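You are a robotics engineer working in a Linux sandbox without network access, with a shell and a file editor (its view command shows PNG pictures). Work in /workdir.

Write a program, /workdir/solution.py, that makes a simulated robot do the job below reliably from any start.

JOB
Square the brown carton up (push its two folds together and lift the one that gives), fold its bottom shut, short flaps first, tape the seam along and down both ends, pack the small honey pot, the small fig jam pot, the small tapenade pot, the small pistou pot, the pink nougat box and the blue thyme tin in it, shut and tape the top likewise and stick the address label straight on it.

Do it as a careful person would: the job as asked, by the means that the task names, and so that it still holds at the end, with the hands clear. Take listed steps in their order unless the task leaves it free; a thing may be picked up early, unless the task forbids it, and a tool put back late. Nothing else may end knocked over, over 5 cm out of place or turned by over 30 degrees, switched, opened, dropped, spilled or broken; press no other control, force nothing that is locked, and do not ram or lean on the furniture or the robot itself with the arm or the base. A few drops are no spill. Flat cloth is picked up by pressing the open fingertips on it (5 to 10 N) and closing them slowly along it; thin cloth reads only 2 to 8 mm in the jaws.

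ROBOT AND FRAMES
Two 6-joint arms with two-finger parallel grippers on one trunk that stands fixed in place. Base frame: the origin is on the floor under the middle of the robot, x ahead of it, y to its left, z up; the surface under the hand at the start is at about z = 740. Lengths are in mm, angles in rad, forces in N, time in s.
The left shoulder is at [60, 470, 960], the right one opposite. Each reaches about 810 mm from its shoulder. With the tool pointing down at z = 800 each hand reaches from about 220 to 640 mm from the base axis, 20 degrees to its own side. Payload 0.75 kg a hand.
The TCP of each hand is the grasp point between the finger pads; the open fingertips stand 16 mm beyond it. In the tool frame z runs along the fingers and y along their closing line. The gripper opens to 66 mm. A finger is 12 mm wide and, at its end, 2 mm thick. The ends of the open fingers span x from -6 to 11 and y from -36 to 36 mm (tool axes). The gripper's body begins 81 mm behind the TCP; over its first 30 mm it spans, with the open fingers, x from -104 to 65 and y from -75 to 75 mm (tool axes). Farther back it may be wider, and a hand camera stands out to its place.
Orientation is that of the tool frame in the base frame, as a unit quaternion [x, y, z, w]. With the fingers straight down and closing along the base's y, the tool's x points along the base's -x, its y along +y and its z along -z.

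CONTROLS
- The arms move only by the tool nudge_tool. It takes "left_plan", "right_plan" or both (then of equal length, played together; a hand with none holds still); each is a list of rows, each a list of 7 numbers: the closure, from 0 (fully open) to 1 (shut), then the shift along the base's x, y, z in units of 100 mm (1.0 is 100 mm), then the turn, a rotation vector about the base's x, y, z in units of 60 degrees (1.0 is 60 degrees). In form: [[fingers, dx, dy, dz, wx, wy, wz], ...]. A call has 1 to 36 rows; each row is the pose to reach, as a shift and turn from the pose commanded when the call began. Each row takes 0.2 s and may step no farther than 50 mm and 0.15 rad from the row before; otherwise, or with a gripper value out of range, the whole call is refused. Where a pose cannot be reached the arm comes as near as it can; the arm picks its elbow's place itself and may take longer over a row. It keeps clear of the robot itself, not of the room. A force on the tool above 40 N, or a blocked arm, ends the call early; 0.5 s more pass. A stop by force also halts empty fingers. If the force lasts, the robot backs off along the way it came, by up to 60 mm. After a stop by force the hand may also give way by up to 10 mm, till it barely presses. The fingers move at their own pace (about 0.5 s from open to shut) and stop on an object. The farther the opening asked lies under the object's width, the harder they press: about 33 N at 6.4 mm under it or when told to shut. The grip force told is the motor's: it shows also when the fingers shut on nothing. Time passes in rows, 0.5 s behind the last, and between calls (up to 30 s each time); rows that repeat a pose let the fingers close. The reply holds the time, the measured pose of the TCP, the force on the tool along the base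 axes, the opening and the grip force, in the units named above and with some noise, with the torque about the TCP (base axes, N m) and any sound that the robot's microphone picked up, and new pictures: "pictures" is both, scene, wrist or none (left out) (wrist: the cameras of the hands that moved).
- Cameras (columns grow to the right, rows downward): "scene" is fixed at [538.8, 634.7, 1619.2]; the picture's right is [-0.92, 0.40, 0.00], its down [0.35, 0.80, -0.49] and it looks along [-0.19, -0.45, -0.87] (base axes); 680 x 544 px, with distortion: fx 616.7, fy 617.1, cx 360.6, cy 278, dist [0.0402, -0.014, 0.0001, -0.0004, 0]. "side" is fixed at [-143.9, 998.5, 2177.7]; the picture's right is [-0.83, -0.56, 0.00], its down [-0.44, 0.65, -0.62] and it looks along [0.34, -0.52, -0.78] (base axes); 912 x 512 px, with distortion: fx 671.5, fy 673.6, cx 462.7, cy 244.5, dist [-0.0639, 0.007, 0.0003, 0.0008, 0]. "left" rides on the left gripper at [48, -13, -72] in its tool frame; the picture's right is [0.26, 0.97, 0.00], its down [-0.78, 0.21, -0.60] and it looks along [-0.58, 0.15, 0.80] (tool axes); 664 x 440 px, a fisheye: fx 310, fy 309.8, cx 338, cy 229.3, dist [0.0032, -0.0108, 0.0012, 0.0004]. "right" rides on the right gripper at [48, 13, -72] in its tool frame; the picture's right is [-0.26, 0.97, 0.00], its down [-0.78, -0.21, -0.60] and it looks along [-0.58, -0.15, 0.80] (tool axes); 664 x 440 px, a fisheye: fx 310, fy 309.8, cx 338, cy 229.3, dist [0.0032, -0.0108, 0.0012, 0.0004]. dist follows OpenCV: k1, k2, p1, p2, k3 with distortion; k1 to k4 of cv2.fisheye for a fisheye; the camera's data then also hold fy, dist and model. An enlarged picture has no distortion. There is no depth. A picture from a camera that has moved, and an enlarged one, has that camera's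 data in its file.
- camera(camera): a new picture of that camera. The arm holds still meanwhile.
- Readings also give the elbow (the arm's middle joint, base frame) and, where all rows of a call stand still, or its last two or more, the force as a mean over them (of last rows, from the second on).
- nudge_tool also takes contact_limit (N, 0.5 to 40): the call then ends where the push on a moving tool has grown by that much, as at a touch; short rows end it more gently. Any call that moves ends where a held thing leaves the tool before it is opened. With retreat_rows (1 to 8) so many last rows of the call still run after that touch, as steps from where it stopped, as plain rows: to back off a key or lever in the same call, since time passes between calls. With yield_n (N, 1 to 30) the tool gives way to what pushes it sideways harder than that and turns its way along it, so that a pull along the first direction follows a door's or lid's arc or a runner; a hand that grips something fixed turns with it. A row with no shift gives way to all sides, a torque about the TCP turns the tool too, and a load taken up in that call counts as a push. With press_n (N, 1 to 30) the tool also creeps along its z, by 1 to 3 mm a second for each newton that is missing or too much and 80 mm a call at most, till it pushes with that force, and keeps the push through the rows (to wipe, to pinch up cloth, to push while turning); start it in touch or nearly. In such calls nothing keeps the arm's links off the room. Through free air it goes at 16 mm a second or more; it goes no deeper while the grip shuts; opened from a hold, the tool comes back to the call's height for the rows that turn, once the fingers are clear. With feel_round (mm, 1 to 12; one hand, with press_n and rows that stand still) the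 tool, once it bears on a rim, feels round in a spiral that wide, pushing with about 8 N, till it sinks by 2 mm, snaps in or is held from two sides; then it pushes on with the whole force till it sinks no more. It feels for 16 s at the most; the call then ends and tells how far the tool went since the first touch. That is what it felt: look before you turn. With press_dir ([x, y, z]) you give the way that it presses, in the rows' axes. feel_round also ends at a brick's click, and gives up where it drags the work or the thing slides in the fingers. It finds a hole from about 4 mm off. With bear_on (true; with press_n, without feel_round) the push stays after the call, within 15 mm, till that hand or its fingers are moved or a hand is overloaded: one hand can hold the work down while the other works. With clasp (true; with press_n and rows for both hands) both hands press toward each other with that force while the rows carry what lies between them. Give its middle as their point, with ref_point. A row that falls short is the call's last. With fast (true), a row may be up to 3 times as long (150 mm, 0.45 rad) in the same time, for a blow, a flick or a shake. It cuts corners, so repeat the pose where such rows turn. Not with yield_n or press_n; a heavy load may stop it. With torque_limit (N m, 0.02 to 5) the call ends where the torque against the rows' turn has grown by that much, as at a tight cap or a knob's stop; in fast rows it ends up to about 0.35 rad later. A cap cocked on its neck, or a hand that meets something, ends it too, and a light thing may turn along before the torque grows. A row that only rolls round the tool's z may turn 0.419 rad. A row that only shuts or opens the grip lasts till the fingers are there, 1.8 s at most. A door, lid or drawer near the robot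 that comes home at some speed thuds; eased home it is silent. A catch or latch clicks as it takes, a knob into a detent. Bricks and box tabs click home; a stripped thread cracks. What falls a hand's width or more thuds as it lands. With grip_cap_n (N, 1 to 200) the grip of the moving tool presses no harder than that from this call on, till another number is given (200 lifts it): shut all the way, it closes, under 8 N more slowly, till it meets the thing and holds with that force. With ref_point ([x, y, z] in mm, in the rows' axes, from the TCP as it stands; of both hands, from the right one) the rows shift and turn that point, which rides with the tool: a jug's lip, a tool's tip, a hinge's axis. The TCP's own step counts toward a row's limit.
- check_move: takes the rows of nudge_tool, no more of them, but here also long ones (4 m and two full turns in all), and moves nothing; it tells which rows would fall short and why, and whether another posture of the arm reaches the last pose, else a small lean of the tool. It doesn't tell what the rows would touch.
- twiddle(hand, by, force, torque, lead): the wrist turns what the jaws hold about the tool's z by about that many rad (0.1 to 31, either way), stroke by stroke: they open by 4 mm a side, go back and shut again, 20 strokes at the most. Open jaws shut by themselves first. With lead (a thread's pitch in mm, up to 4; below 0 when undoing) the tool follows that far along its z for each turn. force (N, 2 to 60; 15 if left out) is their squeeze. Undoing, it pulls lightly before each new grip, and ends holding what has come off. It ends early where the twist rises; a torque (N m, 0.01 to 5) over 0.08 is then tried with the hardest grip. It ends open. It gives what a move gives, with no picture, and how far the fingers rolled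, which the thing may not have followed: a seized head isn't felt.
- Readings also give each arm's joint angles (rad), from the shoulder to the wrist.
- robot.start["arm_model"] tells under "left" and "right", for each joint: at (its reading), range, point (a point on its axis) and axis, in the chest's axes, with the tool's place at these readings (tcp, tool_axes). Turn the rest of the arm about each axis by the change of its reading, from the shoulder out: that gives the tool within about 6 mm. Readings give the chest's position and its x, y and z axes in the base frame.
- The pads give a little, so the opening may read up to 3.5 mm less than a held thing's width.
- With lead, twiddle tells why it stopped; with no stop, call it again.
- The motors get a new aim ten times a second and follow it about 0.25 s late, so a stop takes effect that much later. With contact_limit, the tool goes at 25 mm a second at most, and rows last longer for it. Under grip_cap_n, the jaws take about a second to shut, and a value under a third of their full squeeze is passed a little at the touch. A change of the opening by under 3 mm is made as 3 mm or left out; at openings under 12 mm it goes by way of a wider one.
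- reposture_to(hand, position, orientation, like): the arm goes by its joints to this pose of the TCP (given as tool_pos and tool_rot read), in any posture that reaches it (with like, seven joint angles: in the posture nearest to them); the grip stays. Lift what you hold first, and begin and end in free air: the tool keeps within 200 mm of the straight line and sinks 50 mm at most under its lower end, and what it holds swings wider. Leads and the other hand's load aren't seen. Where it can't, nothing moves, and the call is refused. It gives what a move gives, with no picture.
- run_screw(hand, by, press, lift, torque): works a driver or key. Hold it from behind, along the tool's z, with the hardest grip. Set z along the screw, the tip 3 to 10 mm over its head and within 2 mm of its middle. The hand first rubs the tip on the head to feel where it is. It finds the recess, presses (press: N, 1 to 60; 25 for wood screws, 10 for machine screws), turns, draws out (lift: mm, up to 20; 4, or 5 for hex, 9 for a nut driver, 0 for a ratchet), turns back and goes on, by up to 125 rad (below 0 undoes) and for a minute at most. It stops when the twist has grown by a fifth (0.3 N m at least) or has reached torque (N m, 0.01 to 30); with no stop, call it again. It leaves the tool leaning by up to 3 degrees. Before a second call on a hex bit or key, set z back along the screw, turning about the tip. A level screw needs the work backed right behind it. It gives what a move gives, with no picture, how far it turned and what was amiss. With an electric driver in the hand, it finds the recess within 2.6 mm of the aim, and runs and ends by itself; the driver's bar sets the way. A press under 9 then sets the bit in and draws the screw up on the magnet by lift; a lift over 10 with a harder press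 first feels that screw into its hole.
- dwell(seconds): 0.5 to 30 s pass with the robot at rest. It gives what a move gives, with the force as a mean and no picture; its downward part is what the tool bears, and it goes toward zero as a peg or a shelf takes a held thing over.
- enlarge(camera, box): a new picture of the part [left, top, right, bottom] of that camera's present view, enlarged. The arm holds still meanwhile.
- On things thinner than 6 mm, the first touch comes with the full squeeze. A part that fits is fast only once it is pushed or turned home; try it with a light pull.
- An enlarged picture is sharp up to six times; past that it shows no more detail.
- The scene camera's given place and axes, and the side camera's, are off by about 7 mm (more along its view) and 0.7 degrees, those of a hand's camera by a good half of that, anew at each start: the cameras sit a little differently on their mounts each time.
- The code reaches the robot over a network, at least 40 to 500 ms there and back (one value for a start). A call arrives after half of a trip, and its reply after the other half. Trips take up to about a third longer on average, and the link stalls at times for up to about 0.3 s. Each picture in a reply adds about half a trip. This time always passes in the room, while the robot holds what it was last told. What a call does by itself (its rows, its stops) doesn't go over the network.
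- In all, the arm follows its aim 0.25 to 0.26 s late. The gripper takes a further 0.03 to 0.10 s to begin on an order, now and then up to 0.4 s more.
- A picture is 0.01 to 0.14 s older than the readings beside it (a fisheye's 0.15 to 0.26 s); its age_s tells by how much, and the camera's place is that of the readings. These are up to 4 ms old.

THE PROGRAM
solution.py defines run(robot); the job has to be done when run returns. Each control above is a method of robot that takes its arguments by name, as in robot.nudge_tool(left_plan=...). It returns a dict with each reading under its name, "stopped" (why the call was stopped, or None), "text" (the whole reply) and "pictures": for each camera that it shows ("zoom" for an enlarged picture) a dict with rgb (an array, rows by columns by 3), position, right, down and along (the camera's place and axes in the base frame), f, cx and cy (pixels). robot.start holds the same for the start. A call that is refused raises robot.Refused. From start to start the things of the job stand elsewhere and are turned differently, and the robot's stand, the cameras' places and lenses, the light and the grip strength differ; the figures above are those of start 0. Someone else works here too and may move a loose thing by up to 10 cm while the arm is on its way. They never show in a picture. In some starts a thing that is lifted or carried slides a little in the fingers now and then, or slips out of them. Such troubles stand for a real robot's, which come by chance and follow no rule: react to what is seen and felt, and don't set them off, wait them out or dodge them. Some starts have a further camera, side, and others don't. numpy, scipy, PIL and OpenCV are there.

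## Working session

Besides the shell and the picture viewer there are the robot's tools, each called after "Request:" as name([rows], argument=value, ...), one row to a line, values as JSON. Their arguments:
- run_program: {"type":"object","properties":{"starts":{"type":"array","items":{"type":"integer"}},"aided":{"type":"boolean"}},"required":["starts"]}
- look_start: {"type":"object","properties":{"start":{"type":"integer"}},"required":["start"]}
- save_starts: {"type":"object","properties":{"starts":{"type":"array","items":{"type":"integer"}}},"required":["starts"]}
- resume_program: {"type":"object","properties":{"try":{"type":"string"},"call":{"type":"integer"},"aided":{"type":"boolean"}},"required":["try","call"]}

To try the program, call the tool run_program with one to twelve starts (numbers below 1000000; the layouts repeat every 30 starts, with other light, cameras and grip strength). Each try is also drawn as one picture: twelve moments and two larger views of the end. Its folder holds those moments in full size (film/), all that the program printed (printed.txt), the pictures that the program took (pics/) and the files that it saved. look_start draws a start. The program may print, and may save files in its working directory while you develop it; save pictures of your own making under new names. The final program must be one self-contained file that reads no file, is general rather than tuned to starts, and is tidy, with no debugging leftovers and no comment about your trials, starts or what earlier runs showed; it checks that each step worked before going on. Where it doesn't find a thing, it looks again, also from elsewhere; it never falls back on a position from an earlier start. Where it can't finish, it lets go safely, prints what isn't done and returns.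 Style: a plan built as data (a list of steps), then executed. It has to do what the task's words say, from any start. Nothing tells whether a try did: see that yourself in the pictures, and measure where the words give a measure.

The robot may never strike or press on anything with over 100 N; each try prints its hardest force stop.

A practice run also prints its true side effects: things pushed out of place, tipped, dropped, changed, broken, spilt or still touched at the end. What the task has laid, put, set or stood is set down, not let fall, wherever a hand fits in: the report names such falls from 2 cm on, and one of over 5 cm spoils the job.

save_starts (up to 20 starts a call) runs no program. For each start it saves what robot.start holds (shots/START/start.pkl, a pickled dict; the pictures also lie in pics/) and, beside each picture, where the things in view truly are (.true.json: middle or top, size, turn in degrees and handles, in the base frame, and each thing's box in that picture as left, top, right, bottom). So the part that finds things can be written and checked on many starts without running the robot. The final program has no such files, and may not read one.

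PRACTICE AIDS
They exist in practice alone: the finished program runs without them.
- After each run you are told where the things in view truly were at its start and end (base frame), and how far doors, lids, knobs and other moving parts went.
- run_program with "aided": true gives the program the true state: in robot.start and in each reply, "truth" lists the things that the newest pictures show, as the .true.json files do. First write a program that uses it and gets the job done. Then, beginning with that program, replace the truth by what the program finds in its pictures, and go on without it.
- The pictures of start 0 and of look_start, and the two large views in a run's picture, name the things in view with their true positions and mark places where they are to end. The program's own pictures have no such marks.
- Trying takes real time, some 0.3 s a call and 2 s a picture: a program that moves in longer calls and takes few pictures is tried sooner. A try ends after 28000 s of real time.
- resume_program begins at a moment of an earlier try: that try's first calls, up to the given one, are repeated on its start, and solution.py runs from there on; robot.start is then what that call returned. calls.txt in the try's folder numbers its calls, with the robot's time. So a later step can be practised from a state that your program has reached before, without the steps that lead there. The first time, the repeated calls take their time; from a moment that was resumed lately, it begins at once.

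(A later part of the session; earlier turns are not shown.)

```bash
cd /workdir; cat lib/e_view.py; cat lib/d_things.py
```

```text
# ---------------------------------------------------------------- the carton in a picture

def card_edges(carton):
    """Points on the rims of both faces of every piece of card: the piece's number, and place, along and outward in its own axes."""
    pieces, parts = [], []
    for k, (_, _, (x, y, z)) in enumerate(carton.boxes()):
        for face in (-z, z):
            parts.append(polygon([(-x, -y, face), (x, -y, face), (x, y, face), (-x, y, face)], 11))
            parts[-1][2, :, 2] = np.sign(face)
            pieces += [k] * parts[-1].shape[1]
    return np.array(pieces), np.concatenate(parts, 1)


def placed(boxes, pieces, edges):
    """Such edges in the base frame."""
    middles, axes = (np.array([b[k] for b in boxes])[pieces] for k in (0, 1))
    out = np.einsum('nij,knj->kni', axes, edges)
    out[0] += middles
    return out


def outline(view, boxes, pieces, edges):
    """Which of the edges show as a piece's contour, the ways outward from them, and which of them have no card behind them."""
    eye, (points, along, corner) = view.camera[0], placed(boxes, pieces, edges)
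    out = unit(np.cross(points - eye, along))
    out *= np.sign((out * corner).sum(1))[:, None]
    own = placed(boxes, pieces, edges[[0, 2]] * [[[1, 1, 1]], [[0, 0, 1]]])[1]
    contour = ((out * own).sum(1) > 0) & ((out * (corner - own)).sum(1) > 0)
    behind = np.min([cast(eye, unit(points + d * out - eye), boxes) for d in (1, 5)], 0) - norm(points - eye)
    seen = contour & (behind > 25)
    return seen, np.stack([points, along, out])[:, seen], np.isinf(behind[seen])


def card_colour(view, boxes):
    """A likeness for card in this picture's light, taken from where the boxes are expected."""
    uv = view.project(np.vstack([box_skin((middle, axes, .8 * half)) for middle, axes, half in boxes]))
    rgb = sample(view.rgb, uv)
    hue, saturation, _ = hsv(np.vstack([rgb[brown(rgb) * sample(view.free, uv) > .9], [190, 150, 100]]))
    (reddest, usual), palest = np.percentile(hue, (20, 50)), np.percentile(saturation, 20)

    def like(rgb):
        hue, saturation, value = hsv(rgb)
        return ramp(hue - reddest, -6, -2.5) * ramp(hue - usual, 26, 14) * ramp(saturation / palest, .5, .75) * ramp(value, 15, 30)

    return like


def fit_carton(view, carton, like, reaches):
    """Move the carton and its open flaps until its contours lie on those in the picture. Gives it and the share that does."""
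    pieces, edges = card_edges(carton)
    loose, shares = [name for name in FLAPS if carton.flaps[name] != 90], []
    slack = 4 if carton.lower == 0 and carton.axes[2, 2] < .5 else 1

    def make(x):
        return carton.but(carton.middle[:2] + x[:2], rot(Z, x[2]) @ carton.axes, x[3], **dict(zip(loose, x[4:])))

    def measure(x, reach):
        seen, shown, outer = outline(view, make(x).boxes(), pieces, edges)
        shares.append(Match(view, shown[:, outer], like, reach).share)
        use = outer | (reach < 9)
        match, use = Match(view, shown[:, use], like, reach), np.flatnonzero(seen)[use]
        return lambda x: match.misfit(placed(make(x).boxes(), pieces[use], edges[:1, use])[0])

    x = vec(0, 0, 0, carton.skew, *[carton.flaps[name] for name in loose])
    x = refine(x, vec(20, 20, 8, slack, *[2] * len(loose)), measure, reaches, x * [1, 1, 1, slack > 1, *[1] * len(loose)])
    return make(x), shares[-1]


def flap_angle(view, carton, like, name):
    """A flap's angle: the given one, unless its contour is missing there and clear at another."""
    pieces, edges = card_edges(carton)
    own = (pieces == 4 + 2 * FLAPS.index(name)) & (edges[0, :, 1] > -FLAP / 2)

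    def fit(angle):
        match = Match(view, outline(view, carton.but(**{name: angle}).boxes(), pieces[own], edges[:, own])[1], like, 3)
        return match.hits / max(match.count, 8), angle

    share, angle = fit(carton.flaps[name])
    if angle == 90 or share > .25:
        return angle
    return max([(.6, angle)] + [fit(a) for a in np.arange(-20, 85, 1.5)])[1]


def match_carton(view, carton):
    """Such a fit after a search for the carton's place and its flaps' angles."""
    reaches, like = (22, 16, 11, 8, 6, 4, 3, 3), card_colour(view, carton.boxes())
    best, share = fit_carton(view, carton, like, reaches)
    if share < .74:
        _, edges, outer = outline(view, carton.boxes(), *card_edges(carton))
        edges = edges[:, outer]
        edges[0, :, :2] -= carton.middle[:2]
        place = search(view, edges, like, vec(*carton.middle[:2], 0), (110, 110, 24), 14)
        other, other_share = fit_carton(view, carton.but(place, rot(Z, place[2]) @ carton.axes), like, reaches)
        best = other if other_share > share + .1 else best
    return fit_carton(view, best.but(**{name: flap_angle(view, best, like, name) for name in FLAPS}), like, reaches[3:])


def place_carton(view, expected, guesses):
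    """The carton as the picture shows it: as expected, unless another guess fits clearly better. None if it is not seen clearly."""
    best, share = match_carton(view, expected)
    for guess in guesses:
        other, other_share = match_carton(view, guess)
        if other_share > share + .08:
            best, share = other, other_share
    return best if share > .74 else None


# ---------------------------------------------------------------- the flat carton and the tape gun in a picture

def fit_edges(view, edges, like, place, span, width):
    """A thing's place near the given one, from its edges as a function of the place; None if too few of them are found."""
    def measure(x, reach):
        own = edges(x)
        matches.append(Match(view, moved(own, x), like, reach))
        return lambda x: matches[-1].misfit(moved(own, x)[0])

    matches = []
    found = refine(search(view, edges(place), like, place, span, width), vec(15, 15, 8), measure, (16, 12, 8, 6, 4, 3, 3))
    return found if matches[-1].share > .62 and matches[-1].count > 25 else None


def place_flat(view, place):
    return fit_edges(view, lambda _: FLAT_EDGES, card_colour(view, flat_boxes(place)), place, (110, 110, 30), 14)


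def contour(eye, corners):
    """The edge points of a convex body's outline as seen from an eye."""
    middle = corners.mean(0)
    seen = (corners - eye) @ aim(middle - eye, X + Y)
    hull = corners[cv2.convexHull(np.float32(1000 * seen[:, :2] / seen[:, 2:]), returnPoints=False)[:, 0]]
    parts = []
    for a, b in zip(hull, np.roll(hull, -1, 0)):
        count = round(norm(b - a) / 5)
        for p in a + np.outer((np.arange(count) + .5) / max(count, 1), b - a):
            out = unit(np.cross(p - eye, b - a))
            parts.append([p, unit(b - a), out * np.sign(out @ (p - middle))])
    return np.stack(parts, 1)


def red(rgb):
    hue, saturation, value = hsv(rgb)
    return ramp(abs(hue + 2), 22, 14) * ramp(saturation, .08, .2) * ramp(value, 25, 45)


GUN_RED = [np.array([(x, 33 + y * a, GUN_LEVEL + z * b) for x in (-292, -165.7) for y, z in ((11, 12), (8.6, 17.9), (2.8, 20.3))
                     for a in (-1, 1) for b in (-1, 1)]), RING * 37.8 + vec(-105.7, 60, GUN_LEVEL + 26.8)]


def place_gun(view, place, span):
    """The gun's place, from its red handle and hub."""
    def edges(place):
        origin, axes = frame(place, 0)
        return np.concatenate([contour((view.camera[0] - origin) @ axes, part) for part in GUN_RED], 1)

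    return fit_edges(view, edges, red, place, span, 7)


# ---------------------------------------------------------------- the goods, by the labels on their tops, and the address label

def colours(rgb):
    """Red against green, yellow against blue and, counting less, brightness; a change of light only shifts these."""
    return np.log(rgb + 12) @ np.float32([[1, .5, .2], [-1, .5, .2], [0, -1, .2]])


def label_fits(view, place, level, span, half, ground, contrast, pixel, step):
    """Search a level plane for a white rectangle on a ground whose colour differs from it by this contrast.
    Gives the best separate fits as (correlation, place)."""
    size = norm(vec(*half)) + 18
    r, n = int(size / pixel), int(span[0] / pixel)
    x, y = np.meshgrid(*[np.arange(-n - r, n + r + 1) * pixel] * 2)
    uv = view.project(np.stack([x + place[0], y + place[1], 0 * x + level], -1))
    blur = pixel * view.focus[0] / norm(view.camera[0] - vec(*place[:2], level)) / 3
    rgb = cv2.morphologyEx(sample(cv2.GaussianBlur(view.rgb, (0, 0), blur), uv), cv2.MORPH_CLOSE, np.ones((int(2.3 / pixel + .5) * 2 + 1,) * 2))
    free, image = sample(view.free, uv), colours(rgb)
    layers = [free * layer for layer in (1, image @ np.float32(unit(contrast)), (image ** 2).sum(-1), *np.moveaxis(image, -1, 0))]
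    x, y = (a[n:n + 2 * r + 1, n:n + 2 * r + 1] for a in (x, y))
    turns, scores = place[2] + np.arange(-span[2], span[2] + .1, step), []
    for turn in turns:
        u, v = x * cos(turn) + y * sin(turn), y * cos(turn) - x * sin(turn)
        label = np.float32(ramp(np.maximum(abs(u) - half[0], abs(v) - half[1]), pixel, -pixel))
        mask = np.maximum(label, np.float32(ramp(ground(u, v), 0, -2 * pixel)))
        area, total, squares, *sums = (cv2.matchTemplate(layer, mask, cv2.TM_CCORR) + 1e-3 for layer in layers)
        inner, inner_total = (cv2.matchTemplate(layer, label, cv2.TM_CCORR) for layer in layers[:2])
        spread = np.maximum(squares - sum(s * s for s in sums) / area, 0) + mask.sum() * .02 ** 2
        scores.append((total * inner / area - inner_total) * np.sqrt(abs(area) / mask.sum() / spread / np.maximum(inner - inner ** 2 / area, 1)))
    best, turn = np.max(scores, 0), turns[np.argmax(scores, 0)]
    peaks = np.argwhere(best == cv2.dilate(best, np.ones((r, r))))
    return sorted(((best[j, i], (place[0] + (i - n) * pixel, place[1] + (j - n) * pixel, turn[j, i])) for j, i in peaks), reverse=True)


def find_labels(view, place, level, span, half, ground, contrast, count):
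    """The likeliest places of such a label, searched coarsely and then finely."""
    pixel = np.sqrt(norm(vec(*half))) / 2.4
    return [label_fits(view, rough, level, (2 * pixel, 2 * pixel, 9), half, ground, contrast, pixel / 3.5, 1.5)[0]
            for _, rough in label_fits(view, place, level, span, half, ground, contrast, pixel, 9)[:count]]


LID_CONTRAST = {'honey pot': (9, 138, -29), 'fig jam pot': (49, -32, -38), 'tapenade pot': (7, 3, -73), 'pistou pot': (-49, 25, -40),
                'nougat box': (18, 4, -6), 'thyme tin': (-31, -47, -13)}
LID_LABEL = {'nougat box': (14, 18), 'thyme tin': (12.5, 20)}


def place_good(view, name, place, span, foot):
    """The place of one of the goods that stands at this height; a pot has no heading."""
    size, half = GOODS[name], LID_LABEL.get(name, (18.5, 10.5))
    x, y = size[:2] / 2
    rim = np.stack([RING * 23.7, RING]) if size is POT else polygon([(-x, -y, 0), (x, -y, 0), (x, y, 0), (-x, y, 0)], 5)[[0, 2]]

    def top(u, v):
        return np.hypot(u, v) - 23 if size is POT else np.maximum(abs(u) - x, abs(v) - y) + 1

    def judge(score, found):
        """The correlation, marked down unless a rim lies round the label, and label and top have their colours."""
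        origin, axes = frame(found, foot + size[2])
        uv = [view.project(origin + p @ axes.T) for p in (rim[0] - 3.5 * rim[1], rim[0] + 3.5 * rim[1], RING * [half[0] - 4, half[1] - 3, 0])]
        inside, outside, label = (colours(sample(view.rgb, p)) for p in uv)
        label = np.median(label, 0)
        contrast = np.median(inside[abs(rim[1][:, int(size is POT)]) > .6], 0) - label + 1e-6
        return score * (ramp(np.percentile(norm(inside - outside), 35), .03, .15) * ramp(unit(contrast) @ unit(LID_CONTRAST[name]), .78, .88)
                        * ramp(abs(label[0] - .07), .33, .21) * ramp(abs(label[1] - .2), .45, .3) * ramp(sample(view.free, uv[0]).mean(), .5, .8))

    fits = find_labels(view, vec(*place[:2], 0), foot + size[2], (span, span, 90), half, top, LID_CONTRAST[name], 1 + span // 40)
    score, found = max((judge(*fit), fit[1]) for fit in fits)
    return vec(*found) * [1, 1, size is not POT] if score > (.5 if span > 50 else .35) else None


def place_label(view, place, span, level=LABEL_TOP):
    """The address label's place at a level: where a rectangle of its size is whiter inside than outside all along its rim."""
    rim = polygon([(x * LABEL_HALF[0], y * LABEL_HALF[1], level) for x, y in ((-1, -1), (1, -1), (1, 1), (-1, 1))], 7)
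    white = np.log(cv2.morphologyEx(view.rgb[..., 2], cv2.MORPH_CLOSE, np.ones((5, 5))) + 12)
    white[view.free < .5] = np.nan

    def steps(turn, shifts, width):
        points, _, out = rim @ rot(Z, turn).T
        inside, outside = (sample(white, view.project(points + s * width * out + shifts)) for s in (-1, 1))
        return np.nan_to_num(inside - outside)

    for width, enough in ((6, .08), (2.5, .15), (1.2, .3)):
        shifts, turns = places(place, span, [.7 * width] * 3)
        scores = np.array([np.tanh(steps(turn, shifts, width) / enough).mean(1) for turn in turns])
        k, n = np.unravel_index(scores.argmax(), scores.shape)
        place, span = vec(*shifts[n, 0, :2], turns[k]), [1.3 * width] * 3
    return place if (steps(turns[k], shifts[n], 3.5) > .06).mean() > .77 else None


# ---------------------------------------------------------------- the tape

def roller_aside(view, carton, x, z, expected):
    """How far the gun's roller, z above the carton, lies beside the seam, by its black rim; as expected if that is not seen."""
    arc = np.array([(-12.3 * cos(a), -25, RIM + 2 + ROLLER + z + 12.3 * sin(a)) for a in range(-32, 65, 8)])
    grid = np.stack(np.meshgrid(x + np.arange(-14, 14.1, .7), np.arange(-25, 25.1, .7), 0), -1).reshape(-1, 1, 3)
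    light = np.log(view.rgb[..., 0] + 12)
    inner, rim, outer = (sample(light, view.project(carton.middle + (grid + arc + y * Y) @ carton.axes.T)) for y in (3.5, 0, -4))
    score = np.clip(np.minimum(inner, outer) - rim, -.2, .8).mean(1)
    return grid[score.argmax(), 0, 1] if score.max() > .25 else expected


def is_taped(view, carton, part):
    """True if both edges of a strip of tape are seen all along the seam, or well down the near or the far wall; else None."""
    if part == 'seam':
        line, facing = [vec(x, 0, RIM + 2) for x in range(-80, 81, 10)], Z
    else:
        facing = X if part == 'far' else -X
        line = [(LONG + CARD) * facing + (RIM - z) * Z for z in range(8, 37, 4)]
    if unit(view.camera[0] - carton.at(*line[0])) @ carton.axes @ facing < .12:
        return None
    uv = view.project(carton.middle + (np.array(line)[:, None] + np.outer(np.arange(-47, 48), Y)) @ carton.axes.T)
    image, free = cv2.blur(colours(sample(view.rgb, uv))[..., :2], (5, 1)), sample(view.free, uv)
    step = (image[:, 8:] - image[:, :-8]) * (free[:, 8:] * free[:, :-8])[..., None]
    edges = np.sqrt(np.maximum(-(step[:, :-48] * step[:, 48:]).sum(-1), 0))
    strip = cv2.dilate(edges, np.ones((1, 9)))[:, np.minimum(edges, .15).sum(0).argmax()]
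    return True if (strip < .045).sum() <= (part == 'seam') else None

# ---------------------------------------------------------------- the things

LONG, WIDE, FLAP, CARD = 105.0, 95.0, 96.0, 3.5  # half the inner length and width, flap length, thickness of the card
RIM, SHORT_RIM = 45.5, 42.0  # creases of the long and the short flaps, from the walls' middle
FLAPS = ('far', 'near', 'left', 'right')
LYING = rot(Y, -90) @ rot(Z, 90)  # on its left wall, with its bottom toward the robot
DOWN = aim(-Z, -X)


class Carton:
    """The carton at rest on the table. Its x runs along the seam and its z to the end that is worked on, whose flaps
    are bent in by the angles upper; those of the other end are open or shut. Skew is its angle out of square."""

    def __init__(self, place, axes, upper=(0, 0, 0, 0), lower=0, skew=0):
        self.axes, self.flaps, self.lower, self.skew = axes, dict(zip(FLAPS, upper)), lower, skew
        self.middle = np.zeros(3)
        self.middle = vec(*place[:2], TABLE - min(c[2] - abs(A[2]) @ half for c, A, half in self.boxes()))

    def but(self, place=None, axes=None, skew=None, **flaps):
        return Carton(self.middle if place is None else place, self.axes if axes is None else axes,
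                      {**self.flaps, **flaps}.values(), self.lower, self.skew if skew is None else skew)

    def at(self, *p):
        return self.middle + self.axes @ vec(*p)

    def wall(self, name):
        """A wall's middle, its axes (level, upward, outward) and its half sizes."""
        lean, s = vec(sin(self.skew), cos(self.skew), 0), 1 if name in ('far', 'left') else -1
        middle, out, half = (LONG * X, vec(lean[1], -lean[0], 0), (WIDE, SHORT_RIM)) if name in FLAPS[:2] else (WIDE * lean, Y, (LONG, RIM))
        axes = np.array([vec(-out[1], out[0], 0) * s, Z, out * s]).T
        return self.at(*s * (middle + out * CARD / 2)), self.axes @ axes, vec(*half, CARD / 2)

    def flap(self, name, angle=None, end=1):
        """The middle of a flap's crease and its axes: along the crease, along the flap, outward."""
        middle, axes, half = self.wall(name)
        axes = axes * [end, end, 1]
        return middle + axes[:, 1] * half[1], axes @ hinge(0, -np.radians(self.flaps[name] if angle is None else angle))

    def boxes(self):
        parts = [self.wall(name) for name in FLAPS]
        for name, (_, _, half) in zip(FLAPS, parts[:4]):
            for crease, axes in (self.flap(name), self.flap(name, self.lower, -1)):
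                parts.append((crease + axes[:, 1] * FLAP / 2, axes, vec(half[0] - 3, FLAP / 2, CARD / 2)))
        return parts


def frame(place, z=TABLE):
    """Origin and axes of a level thing at a place (x, y, heading)."""
    return vec(place[0], place[1], z), rot(Z, place[2])


def flat_boxes(place):
    """The flat carton; its place is that of the wall that lies on the table between y = -105 and 105."""
    return [box((-142, -295, 0), (142, 105, 14), *frame(place))]


# The label's place is its middle, with its free end toward -x.
LABEL_TOP, LABEL_HALF = TABLE + 75, (55, 46)


def feeder_boxes(place):
    return [box((-31, -60, -75), (87, 60, 0), *frame(place, LABEL_TOP)), box((-55, -46, -2), (55, 46, 0), *frame(place, LABEL_TOP))]


# The gun's frame: origin in the roller's middle, x from the handle to the roller, y to the blade's side, z up as it lies.
GUN_LEVEL, GUN_HOLD, ROLLER = TABLE + 29, vec(-198, 33.5, -5), 12
GUN_GRIP = aim(-cos(20) * Z - sin(20) * X, -X)
GUN_BOXES = [box((-162, 3, -25), (-52, 113, 29)), box((-295, 21, -16), (-167, 46, 16)), box((-178, 10, -29), (-60, 66, -26)),
             box((-60, -8, -29), (12, 27, 25))]
RING = np.array([[cos(a), sin(a), 0] for a in range(0, 360, 10)])
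GUN_RIM = np.vstack([RING * 55 + vec(-107, 58, z) for z in (-25, 25)] + [RING * 12 + z * Z for z in (-27, 25)]
                    + [[(-178, 74, -29), (-178, 18, -29), (-10, -4, -29), (-12, 25.5, 25), (-12, 25.5, -27)]]
                    + [[(-295, y, z) for y in (21, 46) for z in (-16, 16)]])


def gun_boxes(place):
    origin, axes = frame(place, GUN_LEVEL)
    return [(origin + axes @ middle, axes, half) for middle, _, half in GUN_BOXES]


POT = vec(49, 49, 42)
GOODS = {'honey pot': POT, 'fig jam pot': POT, 'tapenade pot': POT, 'pistou pot': POT,
         'nougat box': vec(70, 40, 28), 'thyme tin': vec(62, 45, 34)}
BOARD = TABLE + 8


def good_box(name, place, foot=BOARD):
    half = GOODS[name] * (.45 if GOODS[name] is POT else .5)
    return box((-half[0], -half[1], 0), (half[0], half[1], GOODS[name][2]), *frame(place, foot))
```

```bash
cd /workdir; cat lib/f_eyes.py; cat lib/z_dev.py; cat mk3.sh; cat runs/087_start4036/printed.txt; cat runs/087_start4029/printed.txt; ls runs/087_start4036 runs/087_start4036/pics | head -120
```

```text
# ---------------------------------------------------------------- finding things

def flat_edges():
    """The outline of the flat carton's upper layer, with the slots between its flaps."""
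    half = [(42, 105.4), (42, 102.3), (138.5, 102.3), (138.5, -82.2), (48, -82.2), (48, -88.3), (142.3, -88.3),
            (142.3, -292.7), (45.5, -292.7), (45.5, -295.5)]
    return polygon([(x, y, TABLE + np.interp(y, (-85, 105), (13.5, 7))) for x, y in [(-x, y) for x, y in half] + half[::-1]], 8)


def finger_edges():
    """The two edges that the hand's camera sees of each open finger, in the tool's frame."""
    t = np.linspace(.12, 1, 14)[:, None]
    lines = (vec(4.96, 29.98, 12), vec(-4.14, 32.35, -14), -X - Y), (vec(11.6, 31.16, 12), vec(17.14, 41.55, -14), X + Y)
    return np.concatenate([np.stack([a + (b - a) * t, unit(b - a) + 0 * t, out + 0 * t]) * [1, s, 1] for a, b, out in lines for s in (-1, 1)], 1)


FLAT_EDGES, FINGER_EDGES = flat_edges(), finger_edges()
ARM_SPREAD = vec(1, 1, 1, 2, 2, 4, 4, 4, 4, .4, .4, .4, .4, .4, .4, .2, .2, .2)


def fit_camera(view, camera, edges, like, spread):
    """Shift and turn a camera until the edges lie on those in its picture. Gives the change and the match."""
    view, found = copy.copy(view), []

    def nudged(x):
        return camera[0] + x[:3], expm(np.radians(x[3:])) @ camera[1]

    def measure(x, reach):
        view.camera = nudged(x)
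        found.append(Match(view, edges, like, reach))
        return lambda x: found[-1].misfit(edges[0], nudged(x))

    x = refine(np.zeros(6), spread, measure, (25, 18, 12, 8, 5, 3, 3))
    return x, found[-1]


def camera_mount(views):
    """How a hand's camera is off its given place, from where it sees the open fingers."""
    view = copy.copy(views[0])
    view.rgb, view.free = np.mean([v.rgb for v in views], 0), np.ones_like(view.free)
    return fit_camera(view, view.mount, FINGER_EDGES, dark, vec(2.6, 2.6, 2.6, .15, .15, .15))[0]


def find_flat(view, place, span):
    """The flat carton's rough place, and its outline in this picture."""
    place = search(view, FLAT_EDGES, brown, place, span, 14)
    return place, fit_camera(view, view.camera, moved(FLAT_EDGES, place), brown, vec(20, 20, 20, 4, 4, 4))[1]


def calibration(matches, mounts, place):
    """The errors of both arms and the flat carton's place that explain all views of it, and each view's misfit."""
    def misfits(x):
        points, errors = moved(FLAT_EDGES, x[36:])[0], dict(zip(HANDS, (x[:18], x[18:36])))
        return [m.misfit(points, m.view.pose(errors[m.view.arm.name])) for m in matches]

    x = np.r_[np.zeros(12), mounts['left'], np.zeros(12), mounts['right'], place]
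    x = refine(x, np.r_[ARM_SPREAD, ARM_SPREAD, 50, 50, 20], lambda *_: lambda x: np.concatenate(misfits(x)), (200, 60, 20, 6, 3, 3))
    return dict(zip(HANDS, (x[:18], x[18:36]))), x[36:], np.array([np.median(abs(r)) for r in misfits(x)])


# Views of the flat carton that tell the joints' errors apart: azimuth, elevation, distance, roll, wrist posture.
CALIBRATION_VIEWS = [(140, 55, 260, 150, 0), (200, 35, 390, 90, 0), (110, 40, 340, 120, 0), (120, 45, 390, 15, 0),
                     (130, 35, 410, -105, 1), (90, 40, 390, 165, 1), (80, 35, 400, -75, 1)]


class Eyes(Rig):
    """Takes the hands' cameras to where they see things, and keeps what is known of these."""

    def __init__(self, robot):
        super().__init__(robot)
        self.flat = self.carton = self.gun = self.label = None
        self.goods, self.packed, self.guesses = {}, {}, []

    def viewpoint(self, hand, point, azimuth, elevation, distance, roll, pitch=24):
        """The pose from which a hand's camera looks at a point; the azimuth runs from ahead round the hand's own side."""
        s = SIDE[hand]
        away = vec(cos(elevation) * cos(azimuth), s * cos(elevation) * sin(azimuth), sin(elevation))
        R = aim(-away, Z) @ rot(Z, roll * s) @ rot(Y, pitch)
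        return point + away * distance - R @ vec(48, 0, -72), R, 0

    def view(self, hand):
        self.call('dwell', seconds=.5)
        return View(self.arms[hand], self.arms[OTHER[hand]], self.call('camera', camera=hand)['pictures'][hand])

    def look(self, hand, point, azimuth, elevation, distance):
        """A view of a point from about this direction, from a place that is easy to get to."""
        arm, options = self.arms[hand], []
        for a, e, roll in product((0, -20, 20, -45, 45), (0, -12, 12, -24), range(0, 360, 30)):
            pose = self.viewpoint(hand, point, azimuth + a, elevation + e, distance, roll, 18)
            try:
                postures = arm.joints(*pose[:2])
            except Trouble:
                continue
            options += [(abs(a) / 30 + abs(e) / 12 + abs(sin(roll)) / 2 + norm(q - arm.q) / 2, wrist, q, pose) for wrist, q in enumerate(postures)
                        if (q > LIMITS[:, 0] + .15).all() and (q < LIMITS[:, 1] - .15).all() and abs(q[4]) > .3 and .75 < q[2] < 2.6]
        boxes = self.obstacles(hand)
        for _, wrist, q, pose in sorted(options, key=lambda o: o[0]):
            if arm.room(q[None], boxes, 66).min() > 28:
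                self.travel(hand, pose, wrist=wrist)
                return self.view(hand)
        raise Trouble(f'the {hand} hand has no place to look from')

    def find(self, what, measure, hand, point, azimuth, elevation, distance):
        """Look from one direction after another till measure makes something of a view."""
        for turn, rise, farther in ((0, 0, 1), (-55, -10, 1.1), (50, -15, 1.1), (0, 15, 1.4), (-80, -25, 1.4)):
            try:
                found = measure(self.look(hand, point, azimuth + turn, min(elevation + rise, 88), distance * farther))
            except Trouble:
                continue
            if found is not None:
                return found
        raise Trouble(f'{what} is not to be seen')

    def calibrate(self):
        """Find the flat carton and use it as the target that shows how the arms' readings are off."""
        self.things['unknown'] = [box((150, -1000, TABLE), (1100, 1000, TABLE + 90))]
        place, span = vec(420, 95, 5), (110, 110, 30)
        place, _ = find_flat(self.view('right'), place, span)
        matches, mounts = [], {}
        for hand in HANDS[::-1]:
            views = []
            for *where, wrist in CALIBRATION_VIEWS:
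                origin, axes = frame(place)
                try:
                    self.travel(hand, self.viewpoint(hand, origin - 95 * axes[:, 1], *where), wrist=wrist)
                except Trouble:
                    continue
                views.append(self.view(hand))
                match = find_flat(views[-1], place, (110, 110, 30))[1]
                if match.share > .45:
                    matches.append(match)
            if sum(m.view.arm.name == hand for m in matches) < 4:
                raise Trouble(f'the {hand} camera did not see the flat carton')
            mounts[hand] = camera_mount(views)
            self.travel(hand, self.viewpoint(hand, vec(450, 380 * SIDE[hand], 770), 180, 75, 300, 180))
        errors, self.flat, misfits = calibration(matches, mounts, place)
        if np.sort(misfits)[-2] > 1.6:
            raise Trouble('the views of the flat carton disagree')
        for hand, arm in self.arms.items():
            arm.errors = errors[hand]
            arm.goal = arm.pose()
        self.things['carton'] = flat_boxes(self.flat)

    def survey(self):
        """Find the label on its feeder, the tape gun, and the goods on their board."""
        self.label = self.find('the label', lambda view: place_label(view, vec(500, -290, 0), (130, 110, 35)), 'right', vec(500, -285, LABEL_TOP), 180, 70, 420)
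        self.things['feeder'] = feeder_boxes(self.label)
        self.see_gun(self.label + vec(80, -190, 0), (110, 80, 35), 380)
        for name in GOODS:
            if name not in self.goods:
                self.see_good(name, np.mean([*self.goods.values()], 0) if self.goods else vec(430, 410, 0), 420)
        middle, size, turn = cv2.minAreaRect(np.float32([place[:2] for place in self.goods.values()]))
        half = vec(*size) / 2 + 45
        self.things['board'] = [box((*-half, 0), (*half, BOARD - TABLE), *frame((*middle, turn)))]
        del self.things['unknown']

    def expect(self, carton):
        self.carton, self.things['carton'] = carton, carton.boxes()
        return carton

    def see_flat(self):
        origin, axes = frame(self.flat)
        self.flat = self.find('the flat carton', lambda view: place_flat(view, self.flat), 'right', origin - 95 * axes[:, 1], 150, 58, 330)
        self.things['carton'] = flat_boxes(self.flat)
        return self.flat

    def see_carton(self, hand):
        point = vec(*self.carton.middle[:2], (TABLE + max(b[0][2] for b in self.carton.boxes()) + 55) / 2)

        def seen_by(hand):
            return self.find('the carton', lambda view: place_carton(view, self.carton, self.guesses), hand, point, 125, 50, 420)

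        try:
            self.expect(seen_by(hand))
        except Trouble:
            other = self.arms[OTHER[hand]]
            if len(other.cargo) or other.push.any():
                raise
            self.expect(seen_by(other.name))
        self.guesses = []
        return self.carton

    def see_gun(self, place, span, distance):
        origin, axes = frame(place, GUN_LEVEL)
        self.gun = self.find('the tape gun', lambda view: place_gun(view, place, span), 'right', origin + axes @ vec(-160, 40, 0), 150, 65, distance)
        self.things['gun'] = gun_boxes(self.gun)

    def see_good(self, name, place, distance):
        """Find one of the goods near a place, and note where the others are that are not packed yet."""
        def hidden(view, other):
            return sample(view.free, view.project(25 * RING + vec(*self.goods[other][:2], BOARD + GOODS[other][2]))).min() < .5

        def measure(view):
            known = [other for other in self.goods if other != name]
            seen = {other: place_good(view, other, self.goods.get(other, place), 120 if other in known else 200, BOARD)
                    for other in GOODS if other not in self.packed and not (other in known and hidden(view, other))}
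            for other, found in seen.items():
                if found is not None:
                    self.goods[other], self.things[other] = found, [good_box(other, found)]
            return seen[name]

        return self.find(f'the {name}', measure, 'left', vec(*place[:2], BOARD + 30), 170, 70, distance)

import pickle, time, traceback
np.set_printoptions(precision=1, suppress=True, linewidth=200)
V = vec
def I(a): return str(np.round(np.array(a, float)).astype(int).tolist()).replace(' ', '')
class Dev(Job):
    class Blank: camera = (X, EYE3); free = np.ones((9, 9), np.float32); project = lambda s, p: 0 * p[:, :2] + 3
    def __init__(s, robot):
        s.n = 0; s.log = {}; s.metas = {}; s.top = False; s.gauge = np.zeros(3); s.step = 0; s.known = {}; s.tag = ''; s.trace = []
        Job.__init__(s, robot); s.note({})
        if STATE:
            arms = STATE.pop('arms'); s.__dict__.update(STATE)
            for h in HANDS: s.arms[h].__dict__.update(arms[h])
            s.note({})
    def note(s, r):
        Job.note(s, r); T = s.last.get('truth') or []
        s.now = {t['name']: t for t in (T['things'] if isinstance(T, dict) else T)}; s.known.update(s.now)
    def call(s, name, **k):
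        r = Job.call(s, name, **k); s.n += 1
        extra = [l for l in r['text'].split('\n') if l and not l.startswith(('stops so far', 'stopped in', 'clock', 'left_', 'right_', 'chest', 'left joints', 'right joints'))]
        s.trace.append(dict(n=s.n, step=s.step, name=name, t=s.last['clock'], extra=extra, truth=s.now, goal={h: a.goal for h, a in s.arms.items()}, lag={h: s.lag(h) for h in HANDS}, pose={h: a.pose() for h, a in s.arms.items()}, gap={h: a.gap for h, a in s.arms.items()}, force={h: s.last[h + '_ft_force'] for h in HANDS}, torque={h: s.last[h + '_ft_torque'] for h in HANDS}, rlag=s.lag('right', -GUN_HOLD @ GUN_GRIP), grasp={h: s.last[h + '_grasp_force'] for h in HANDS}))
        if r['stopped']: print(f'#{s.n} STOPPED', end=' ')
        return r
    def go(s, *a, **k):
        Job.go(s, *a, **k); s.trace[-1].update(lag={h: s.lag(h) for h in HANDS}, rlag=s.lag('right', -GUN_HOLD @ GUN_GRIP))
    def lag(s, *a): return np.zeros(3) if DRY else Job.lag(s, *a)
    def save(s):
        s.log[s.n] = pickle.dumps({**{k: v for k, v in s.__dict__.items() if k not in ('robot', 'guesses', 'last', 'log', 'metas', 'trace', 'arms', 'carton', 'now')}, 'carton': s.carton and s.carton.__dict__, 'arms': {h: a.__dict__ for h, a in s.arms.items()}})
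        if not DRY: pickle.dump(s.log, open('states.pkl', 'wb')); pickle.dump(s.metas, open('metas.pkl', 'wb')); pickle.dump(s.trace, open('trace.pkl', 'wb'))
    def view(s, hand):
        s.call('dwell', seconds=.5); pic = s.call('camera', camera=hand)['pictures'][hand]
        s.metas[s.n] = dict(h=hand, tag=s.tag, step=s.step, pic={k: v for k, v in pic.items() if k != 'rgb'}, truth=s.now, gauge=s.gauge, top=s.top, flat=s.flat, gun=s.gun, label=s.label, goods=dict(s.goods),
                            carton=s.carton and dict(s.carton.__dict__), **{k: {h: getattr(a, k) for h, a in s.arms.items()} for k in ('q', 'gap', 'errors', 'cargo', 'grip')})
        return Dev.Blank() if DRY else View(s.arms[hand], s.arms[OTHER[hand]], pic)
    def rows(s, ways, step, turn, start='goal'):
        r = Job.rows(s, ways, step, turn, start)
        if start == 'goal': s.watch(r)
        return r
    def watch(s, rows):
        if not DRY: return
        Qs = {h: s.arms[h].follow(rows[h], s.arms[h].q) for h in rows}
        for h, Q in Qs.items():
            a = s.arms[h]; gap = 66 * (1 - rows[h][-1][2]) if not len(a.cargo) else 30; w = {}
            if ((Q < LIMITS[:, 0] + .03) | (Q > LIMITS[:, 1] - .03)).any() or abs(Q[:, 4]).min() < .25 or Q[:, 2].min() < .72 or abs(np.diff(Q, axis=0, prepend=a.q[None])).max() > .5: NEAR.append((s.step, h[0], 'LIMIT', int(np.degrees(min(np.minimum(Q - LIMITS[:, 0], LIMITS[:, 1] - Q).min(), abs(Q[:, 4]).min() - .25, Q[:, 2].min() - .72))), s.n, I(np.degrees(Q[[0, -1]]))))
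            for name, bs in s.things.items():
                if name not in SKIP and name != PLAN[s.step][2].get('name') and (name, PLAN[s.step][1]) != ('gun', 'take_gun'):
                    d = a.room(Q, bs, gap).min()
                    if d < 8: NEAR.append((s.step, h[0], name, round(d), s.n, ''))
            o = OTHER[h]; d = min(a.room(Q[k:k + 1], s.arms[o].boxes(Qs[o][k] if o in Qs else None), gap).min() for k in range(0, len(Q), 2))
            if d < 12 and PLAN[s.step][1] != 'tape': NEAR.append((s.step, h[0], 'arm', round(d), s.n, ''))
    # ---- truth in the calibrated frame
    def point(s, p): return rot(Z, s.gauge[2]) @ V(*p) + V(*s.gauge[:2], 0)
    def place(s, name, turn=0, off=(0, 0, 0)):
        t = s.known[name]; a = t['yaw'] + turn + s.gauge[2]; return V(*(s.point(t['centre']) + rot(Z, a) @ off)[:2], a)
    def true_carton(s, k):
        ends = ('top', 'bottom') if s.top else ('bottom', 'top'); W = dict(left='front', right='back', far='right' if s.top else 'left', near='left' if s.top else 'right'); T = s.now
        def make(x): return k.but(k.middle[:2] + x[:2], rot(Z, x[2]) @ k.axes, x[3])
        def res(x):
            c = make(x); r = [x / 1000]
            for n, w in W.items():
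                t = T.get('brown carton' + (f' {w} wall' if w != 'front' else ''))
                if t: r.append(c.wall(n)[0] - s.point(t['centre']))
                for e, end in zip((1, -1), ends):
                    t = T.get(f'brown carton {w} {end} flap')
                    if t: r.append(c.flap(n, 0, e)[0] - s.point(t['pivot']))
            return np.concatenate(r)
        o = least_squares(res, np.zeros(4)); c = make(o.x)
        return c.but(**{n: T[f'brown carton {w} {ends[0]} flap']['now'] for n, w in W.items() if f'brown carton {w} {ends[0]} flap' in T}), o.x, abs(o.fun).max(), len(o.fun) // 3 - 1
    def calibrate(s):
        if DRY:
            s.things['unknown'] = []; s.flat = s.place('brown carton', 90); s.things['carton'] = flat_boxes(s.flat); return
        s.tag = 'cal'; Job.calibrate(s)
        if not s.known: return
        t = s.place('brown carton', 90); s.gauge[2] = s.flat[2] - t[2]; s.gauge[:2] = s.flat[:2] - s.point(V(*t[:2], 0))[:2]
    def look(s, hand, *a):
        s.tag = 'look'; return Job.look(s, hand, *a)
    def other_end(s): Job.other_end(s); s.top = True
    def true_good(s, n):
        name = [m for m in s.known if n in m][0]; t = s.known[name]; p = s.place(name, 90 * (t['size'][0] < t['size'][1])); p[2] *= GOODS[n] is not POT; return p
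def noted(tag, *args):
    if not DRY: m = G.metas[G.n]; m['tag'] = tag; m.setdefault('asked', []).append((tag, *args))
def near(p, place, span): return p if (abs(p - place)[:2] <= np.broadcast_to(span, 3)[:2]).all() else None
REAL = dict(flat=place_flat, carton=place_carton, gun=place_gun, label=place_label, good=place_good, tape=is_taped, aside=roller_aside)
def report(what, f, name, true, lim=(5, 5, 2.5)):
    if f is None: print(f'({what} unseen #{G.n})', end=' ')
    elif any(name in n for n in G.now):
        e = f - true(); e[2] = wrap(e[2], 180)
        if (abs(e) > lim).any(): print(f'({what} err {I(e)} #{G.n})', end=' ')
    return f
def place_flat(view, place):
    noted('flat', place)
    return place if DRY else report('flat', REAL['flat'](view, place), 'carton back wall', lambda: G.place('brown carton', 90))
def place_carton(view, carton, guesses):
    noted('carton')
    if DRY: return carton
    c = REAL['carton'](view, carton, guesses)
    if c is None: print(f'(carton unseen #{G.n})', end=' '); return c
    d = np.r_[(c.middle - carton.middle)[:2], np.degrees(logm(c.axes @ carton.axes.T))[2], c.skew, [c.flaps[n] - carton.flaps[n] for n in FLAPS]]
    if (abs(d) > (20, 20, 5, 8, 9, 9, 6, 6)).any(): print(f'(carton off {I(d)})', end=' ')
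    if G.now:
        t, x, r, n = G.true_carton(c); e = np.r_[-x[:3], c.skew - x[3], [c.flaps[n] - t.flaps[n] for n in FLAPS]]
        if n > 2 and (r > 6 or (abs(e) > (5, 6.5, 2.2, 4, 9, 9, 7, 7)).any()): print(f'(carton err {I(e)} res {r:.0f} #{G.n})', end=' ')
    return c
def place_gun(view, place, span):
    noted('gun', place, span)
    if not DRY: return report('gun', REAL['gun'](view, place, span), 'tape gun', lambda: G.place('red tape gun', 0, (141.5, -50.5, 0)), (8, 8, 2.5))
    if 'red tape gun' not in G.known: G.known['red tape gun'] = dict(centre=V(*G.known['address label']['centre']) + (-52 - 40 * (SN % 3 - 1), -141, 0), yaw=0)
    return G.place('red tape gun', 0, (141.5, -50.5, 0))
def place_label(view, place, span, level=LABEL_TOP):
    noted('label', place, span, level)
    if DRY: return G.place('address label', 90) if level == LABEL_TOP else place
    f = report('label', REAL['label'](view, place, span, level), 'address label', lambda: G.place('address label', 90))
    if level != LABEL_TOP and f is not None: print('label', I(f - place), end=' ')
    return f
def place_good(view, name, place, span, foot):
    noted('good', name, place, span, foot)
    if DRY: return V(*place[:2], 0) if foot != BOARD else G.true_good(name)
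    f = REAL['good'](view, name, place, span, foot)
    if f is None and span > 50 and name != PLAN[G.step][2].get('name'): return f
    if f is not None and foot != BOARD and norm(f[:2] - place[:2]) > 8: print(f'(in {I(f[:2] - place[:2])})', end=' ')
    return report(name, f, name, lambda: G.true_good(name), (5, 5, 4))
def is_taped(view, carton, part):
    noted('tape', part); ok = DRY or REAL['tape'](view, carton, part)
    if not ok: print(f'({part} unseen #{G.n})', end=' ')
    return ok
def roller_aside(view, carton, x, z, e):
    noted('roller', x, z)
    if DRY: return 6
    y = REAL['aside'](view, carton, x, z, e); k = G.now.get('red tape gun'); t = ''
    if k:
        R = G.arms['right'].pose()[1] @ GUN_GRIP.T; h = G.point(k['handles'][0]); d = unit(G.point(k['centre']) - h); w = unit(R[:, 2] - d * (R[:, 2] @ d)); u = rot(w, -10.36) @ d
        t = I((h + 234.5 * u - 33.5 * np.cross(w, u) - carton.at(0, 0, RIM + 14)) @ carton.axes)
    print(f'roller{y:.0f}{"?" * (y is e)}{t}', end=' '); return y
NEAR = []; SKIP = ('carton', 'table')
def run(robot):
    global G
    G = g = Dev(robot)
    if isinstance(g.carton, dict): k = Carton((0, 0), EYE3); k.__dict__.update(g.carton); g.carton = k
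    if STATE and 'holding' not in STATE: g.holding = PLAN[g.step][1] in ('take_gun', 'tape')
    try:
        for g.step in range(g.step, min(LAST + 1, len(PLAN))):
            g.save(); print(f'{g.step}#{g.n}', end=' ')
            if not g.attempt(*PLAN[g.step]):
                print('\nDRY TROUBLE' if DRY else 'GAVE UP', g.step, g.n); g.give_up(); g.n += .5; return
        g.step += 1; print(f'[end] #{g.n} {g.last["clock"]:.0f}s')
    finally: g.save()
#!/bin/bash
# mk3.sh LAST [run call start] : dev build into solution.py (extra overrides from exp/over.py)
cd /workdir; cat lib/[a-y]_*.py lib/z_dev.py > solution.py
python3 - "$1" "$2" "$3" "$4" >> solution.py <<'P'
import sys,pickle,glob
print('DRY=False; LAST=%s'%sys.argv[1])
if not sys.argv[2]: print('STATE=None')
else:
    d=glob.glob('runs/%03d_start%s'%(int(sys.argv[2]),sys.argv[4]))[0]
    print('STATE=pickle.loads(%r)'%pickle.load(open(d+'/states.pkl','rb'))[int(sys.argv[3])])
P
[ -f exp/over.py ] && cat exp/over.py >> solution.py
true
Could not pack the nougat box: the nougat box is not where it was.
Could not pack the nougat box: the nougat box is not where it was.
Could not pack the nougat box: the nougat box is not where it was.
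Could not pack the nougat box: the nougat box is not where it was.
Could not pack the nougat box: the nougat box is not where it was.
Not done: pack the nougat box; pack the thyme tin; fold the short top flaps; push the carton toward the tape gun; fold the long top flaps; take the tape gun; tape the top; put the tape gun back; stick the label on; take the hands away
Could not tape the bottom: the flaps have sprung open.
Could not tape the bottom: the tape (seam) is not to be seen.
Could not tape the bottom: the tape (near) is not to be seen.
Could not tape the bottom: the tape (near) is not to be seen.
Could not tape the bottom: a move was stopped: stopped in row 6 (right hand): the held thing left the tool; the commanded pose is now the measured one.
Not done: tape the bottom; put the tape gun back; turn to the top; lay the carton on its end wall; stand it on its bottom; push it toward the goods; pack the honey pot; pack the fig jam pot; pack the tapenade pot; pack the pistou pot; pack the nougat box; pack the thyme tin; fold the short top flaps; push the carton toward the tape gun; fold the long top flaps; take the tape gun; tape the top; put the tape gun back; stick the label on; take the hands away
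runs/087_start4036:
calls.txt
film
film.png
pics
printed.txt
solution.py

runs/087_start4036/pics:
000_left.json
000_left.png
000_right.json
000_right.png
000_scene.json
000_scene.png
000_side.json
000_side.png
002_right.json
002_right.png
006_right.json
006_right.png
011_right.json
011_right.png
016_right.json
016_right.png
019_right.json
019_right.png
025_right.json
025_right.png
030_right.json
030_right.png
034_right.json
034_right.png
040_left.json
040_left.png
045_left.json
045_left.png
050_left.json
050_left.png
054_left.json
054_left.png
059_left.json
059_left.png
064_left.json
064_left.png
068_left.json
068_left.png
074_right.json
074_right.png
078_right.json
078_right.png
082_left.json
082_left.png
086_right.json
086_right.png
100_right.json
100_right.png
125_left.json
125_left.png
143_left.json
143_left.png
159_left.json
159_left.png
174_left.json
174_left.png
211_right.json
211_right.png
214_right.json
214_right.png
220_right.json
220_right.png
230_left.json
230_left.png
239_left.json
239_left.png
258_left.json
258_left.png
261_left.json
261_left.png
264_left.json
264_left.png
268_left.json
268_left.png
289_left.json
289_left.png
306_left.json
306_left.png
318_right.json
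318_right.png
321_left.json
321_left.png
326_left.json
326_left.png
339_left.json
339_left.png
342_left.json
342_left.png
347_left.json
347_left.png
360_left.json
360_left.png
363_left.json
363_left.png
368_left.json
368_left.png
381_left.json
381_left.png
384_left.json
384_left.png
389_left.json
389_left.png
402_left.json
402_left.png
405_left.json
405_left.png
408_left.json
408_left.png
414_left.json
414_left.png
423_left.json
```

```bash
cd /workdir; python3 - <<'P'
import cv2,glob,numpy as np
fs=sorted(glob.glob('runs/087_start4036/pics/4*_left.png'))
print(fs)
ims=[cv2.imread(f) for f in fs[1:7]]
cv2.imwrite('v/a.png',np.vstack([np.hstack(ims[:2]),np.hstack(ims[2:4]),np.hstack(ims[4:6])]))
P
./mk3.sh 99
```

```text
['runs/087_start4036/pics/402_left.png', 'runs/087_start4036/pics/405_left.png', 'runs/087_start4036/pics/408_left.png', 'runs/087_start4036/pics/414_left.png', 'runs/087_start4036/pics/423_left.png', 'runs/087_start4036/pics/426_left.png', 'runs/087_start4036/pics/432_left.png', 'runs/087_start4036/pics/440_left.png', 'runs/087_start4036/pics/443_left.png', 'runs/087_start4036/pics/449_left.png', 'runs/087_start4036/pics/458_left.png', 'runs/087_start4036/pics/461_left.png', 'runs/087_start4036/pics/467_left.png', 'runs/087_start4036/pics/475_left.png', 'runs/087_start4036/pics/478_left.png', 'runs/087_start4036/pics/485_left.png']
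```

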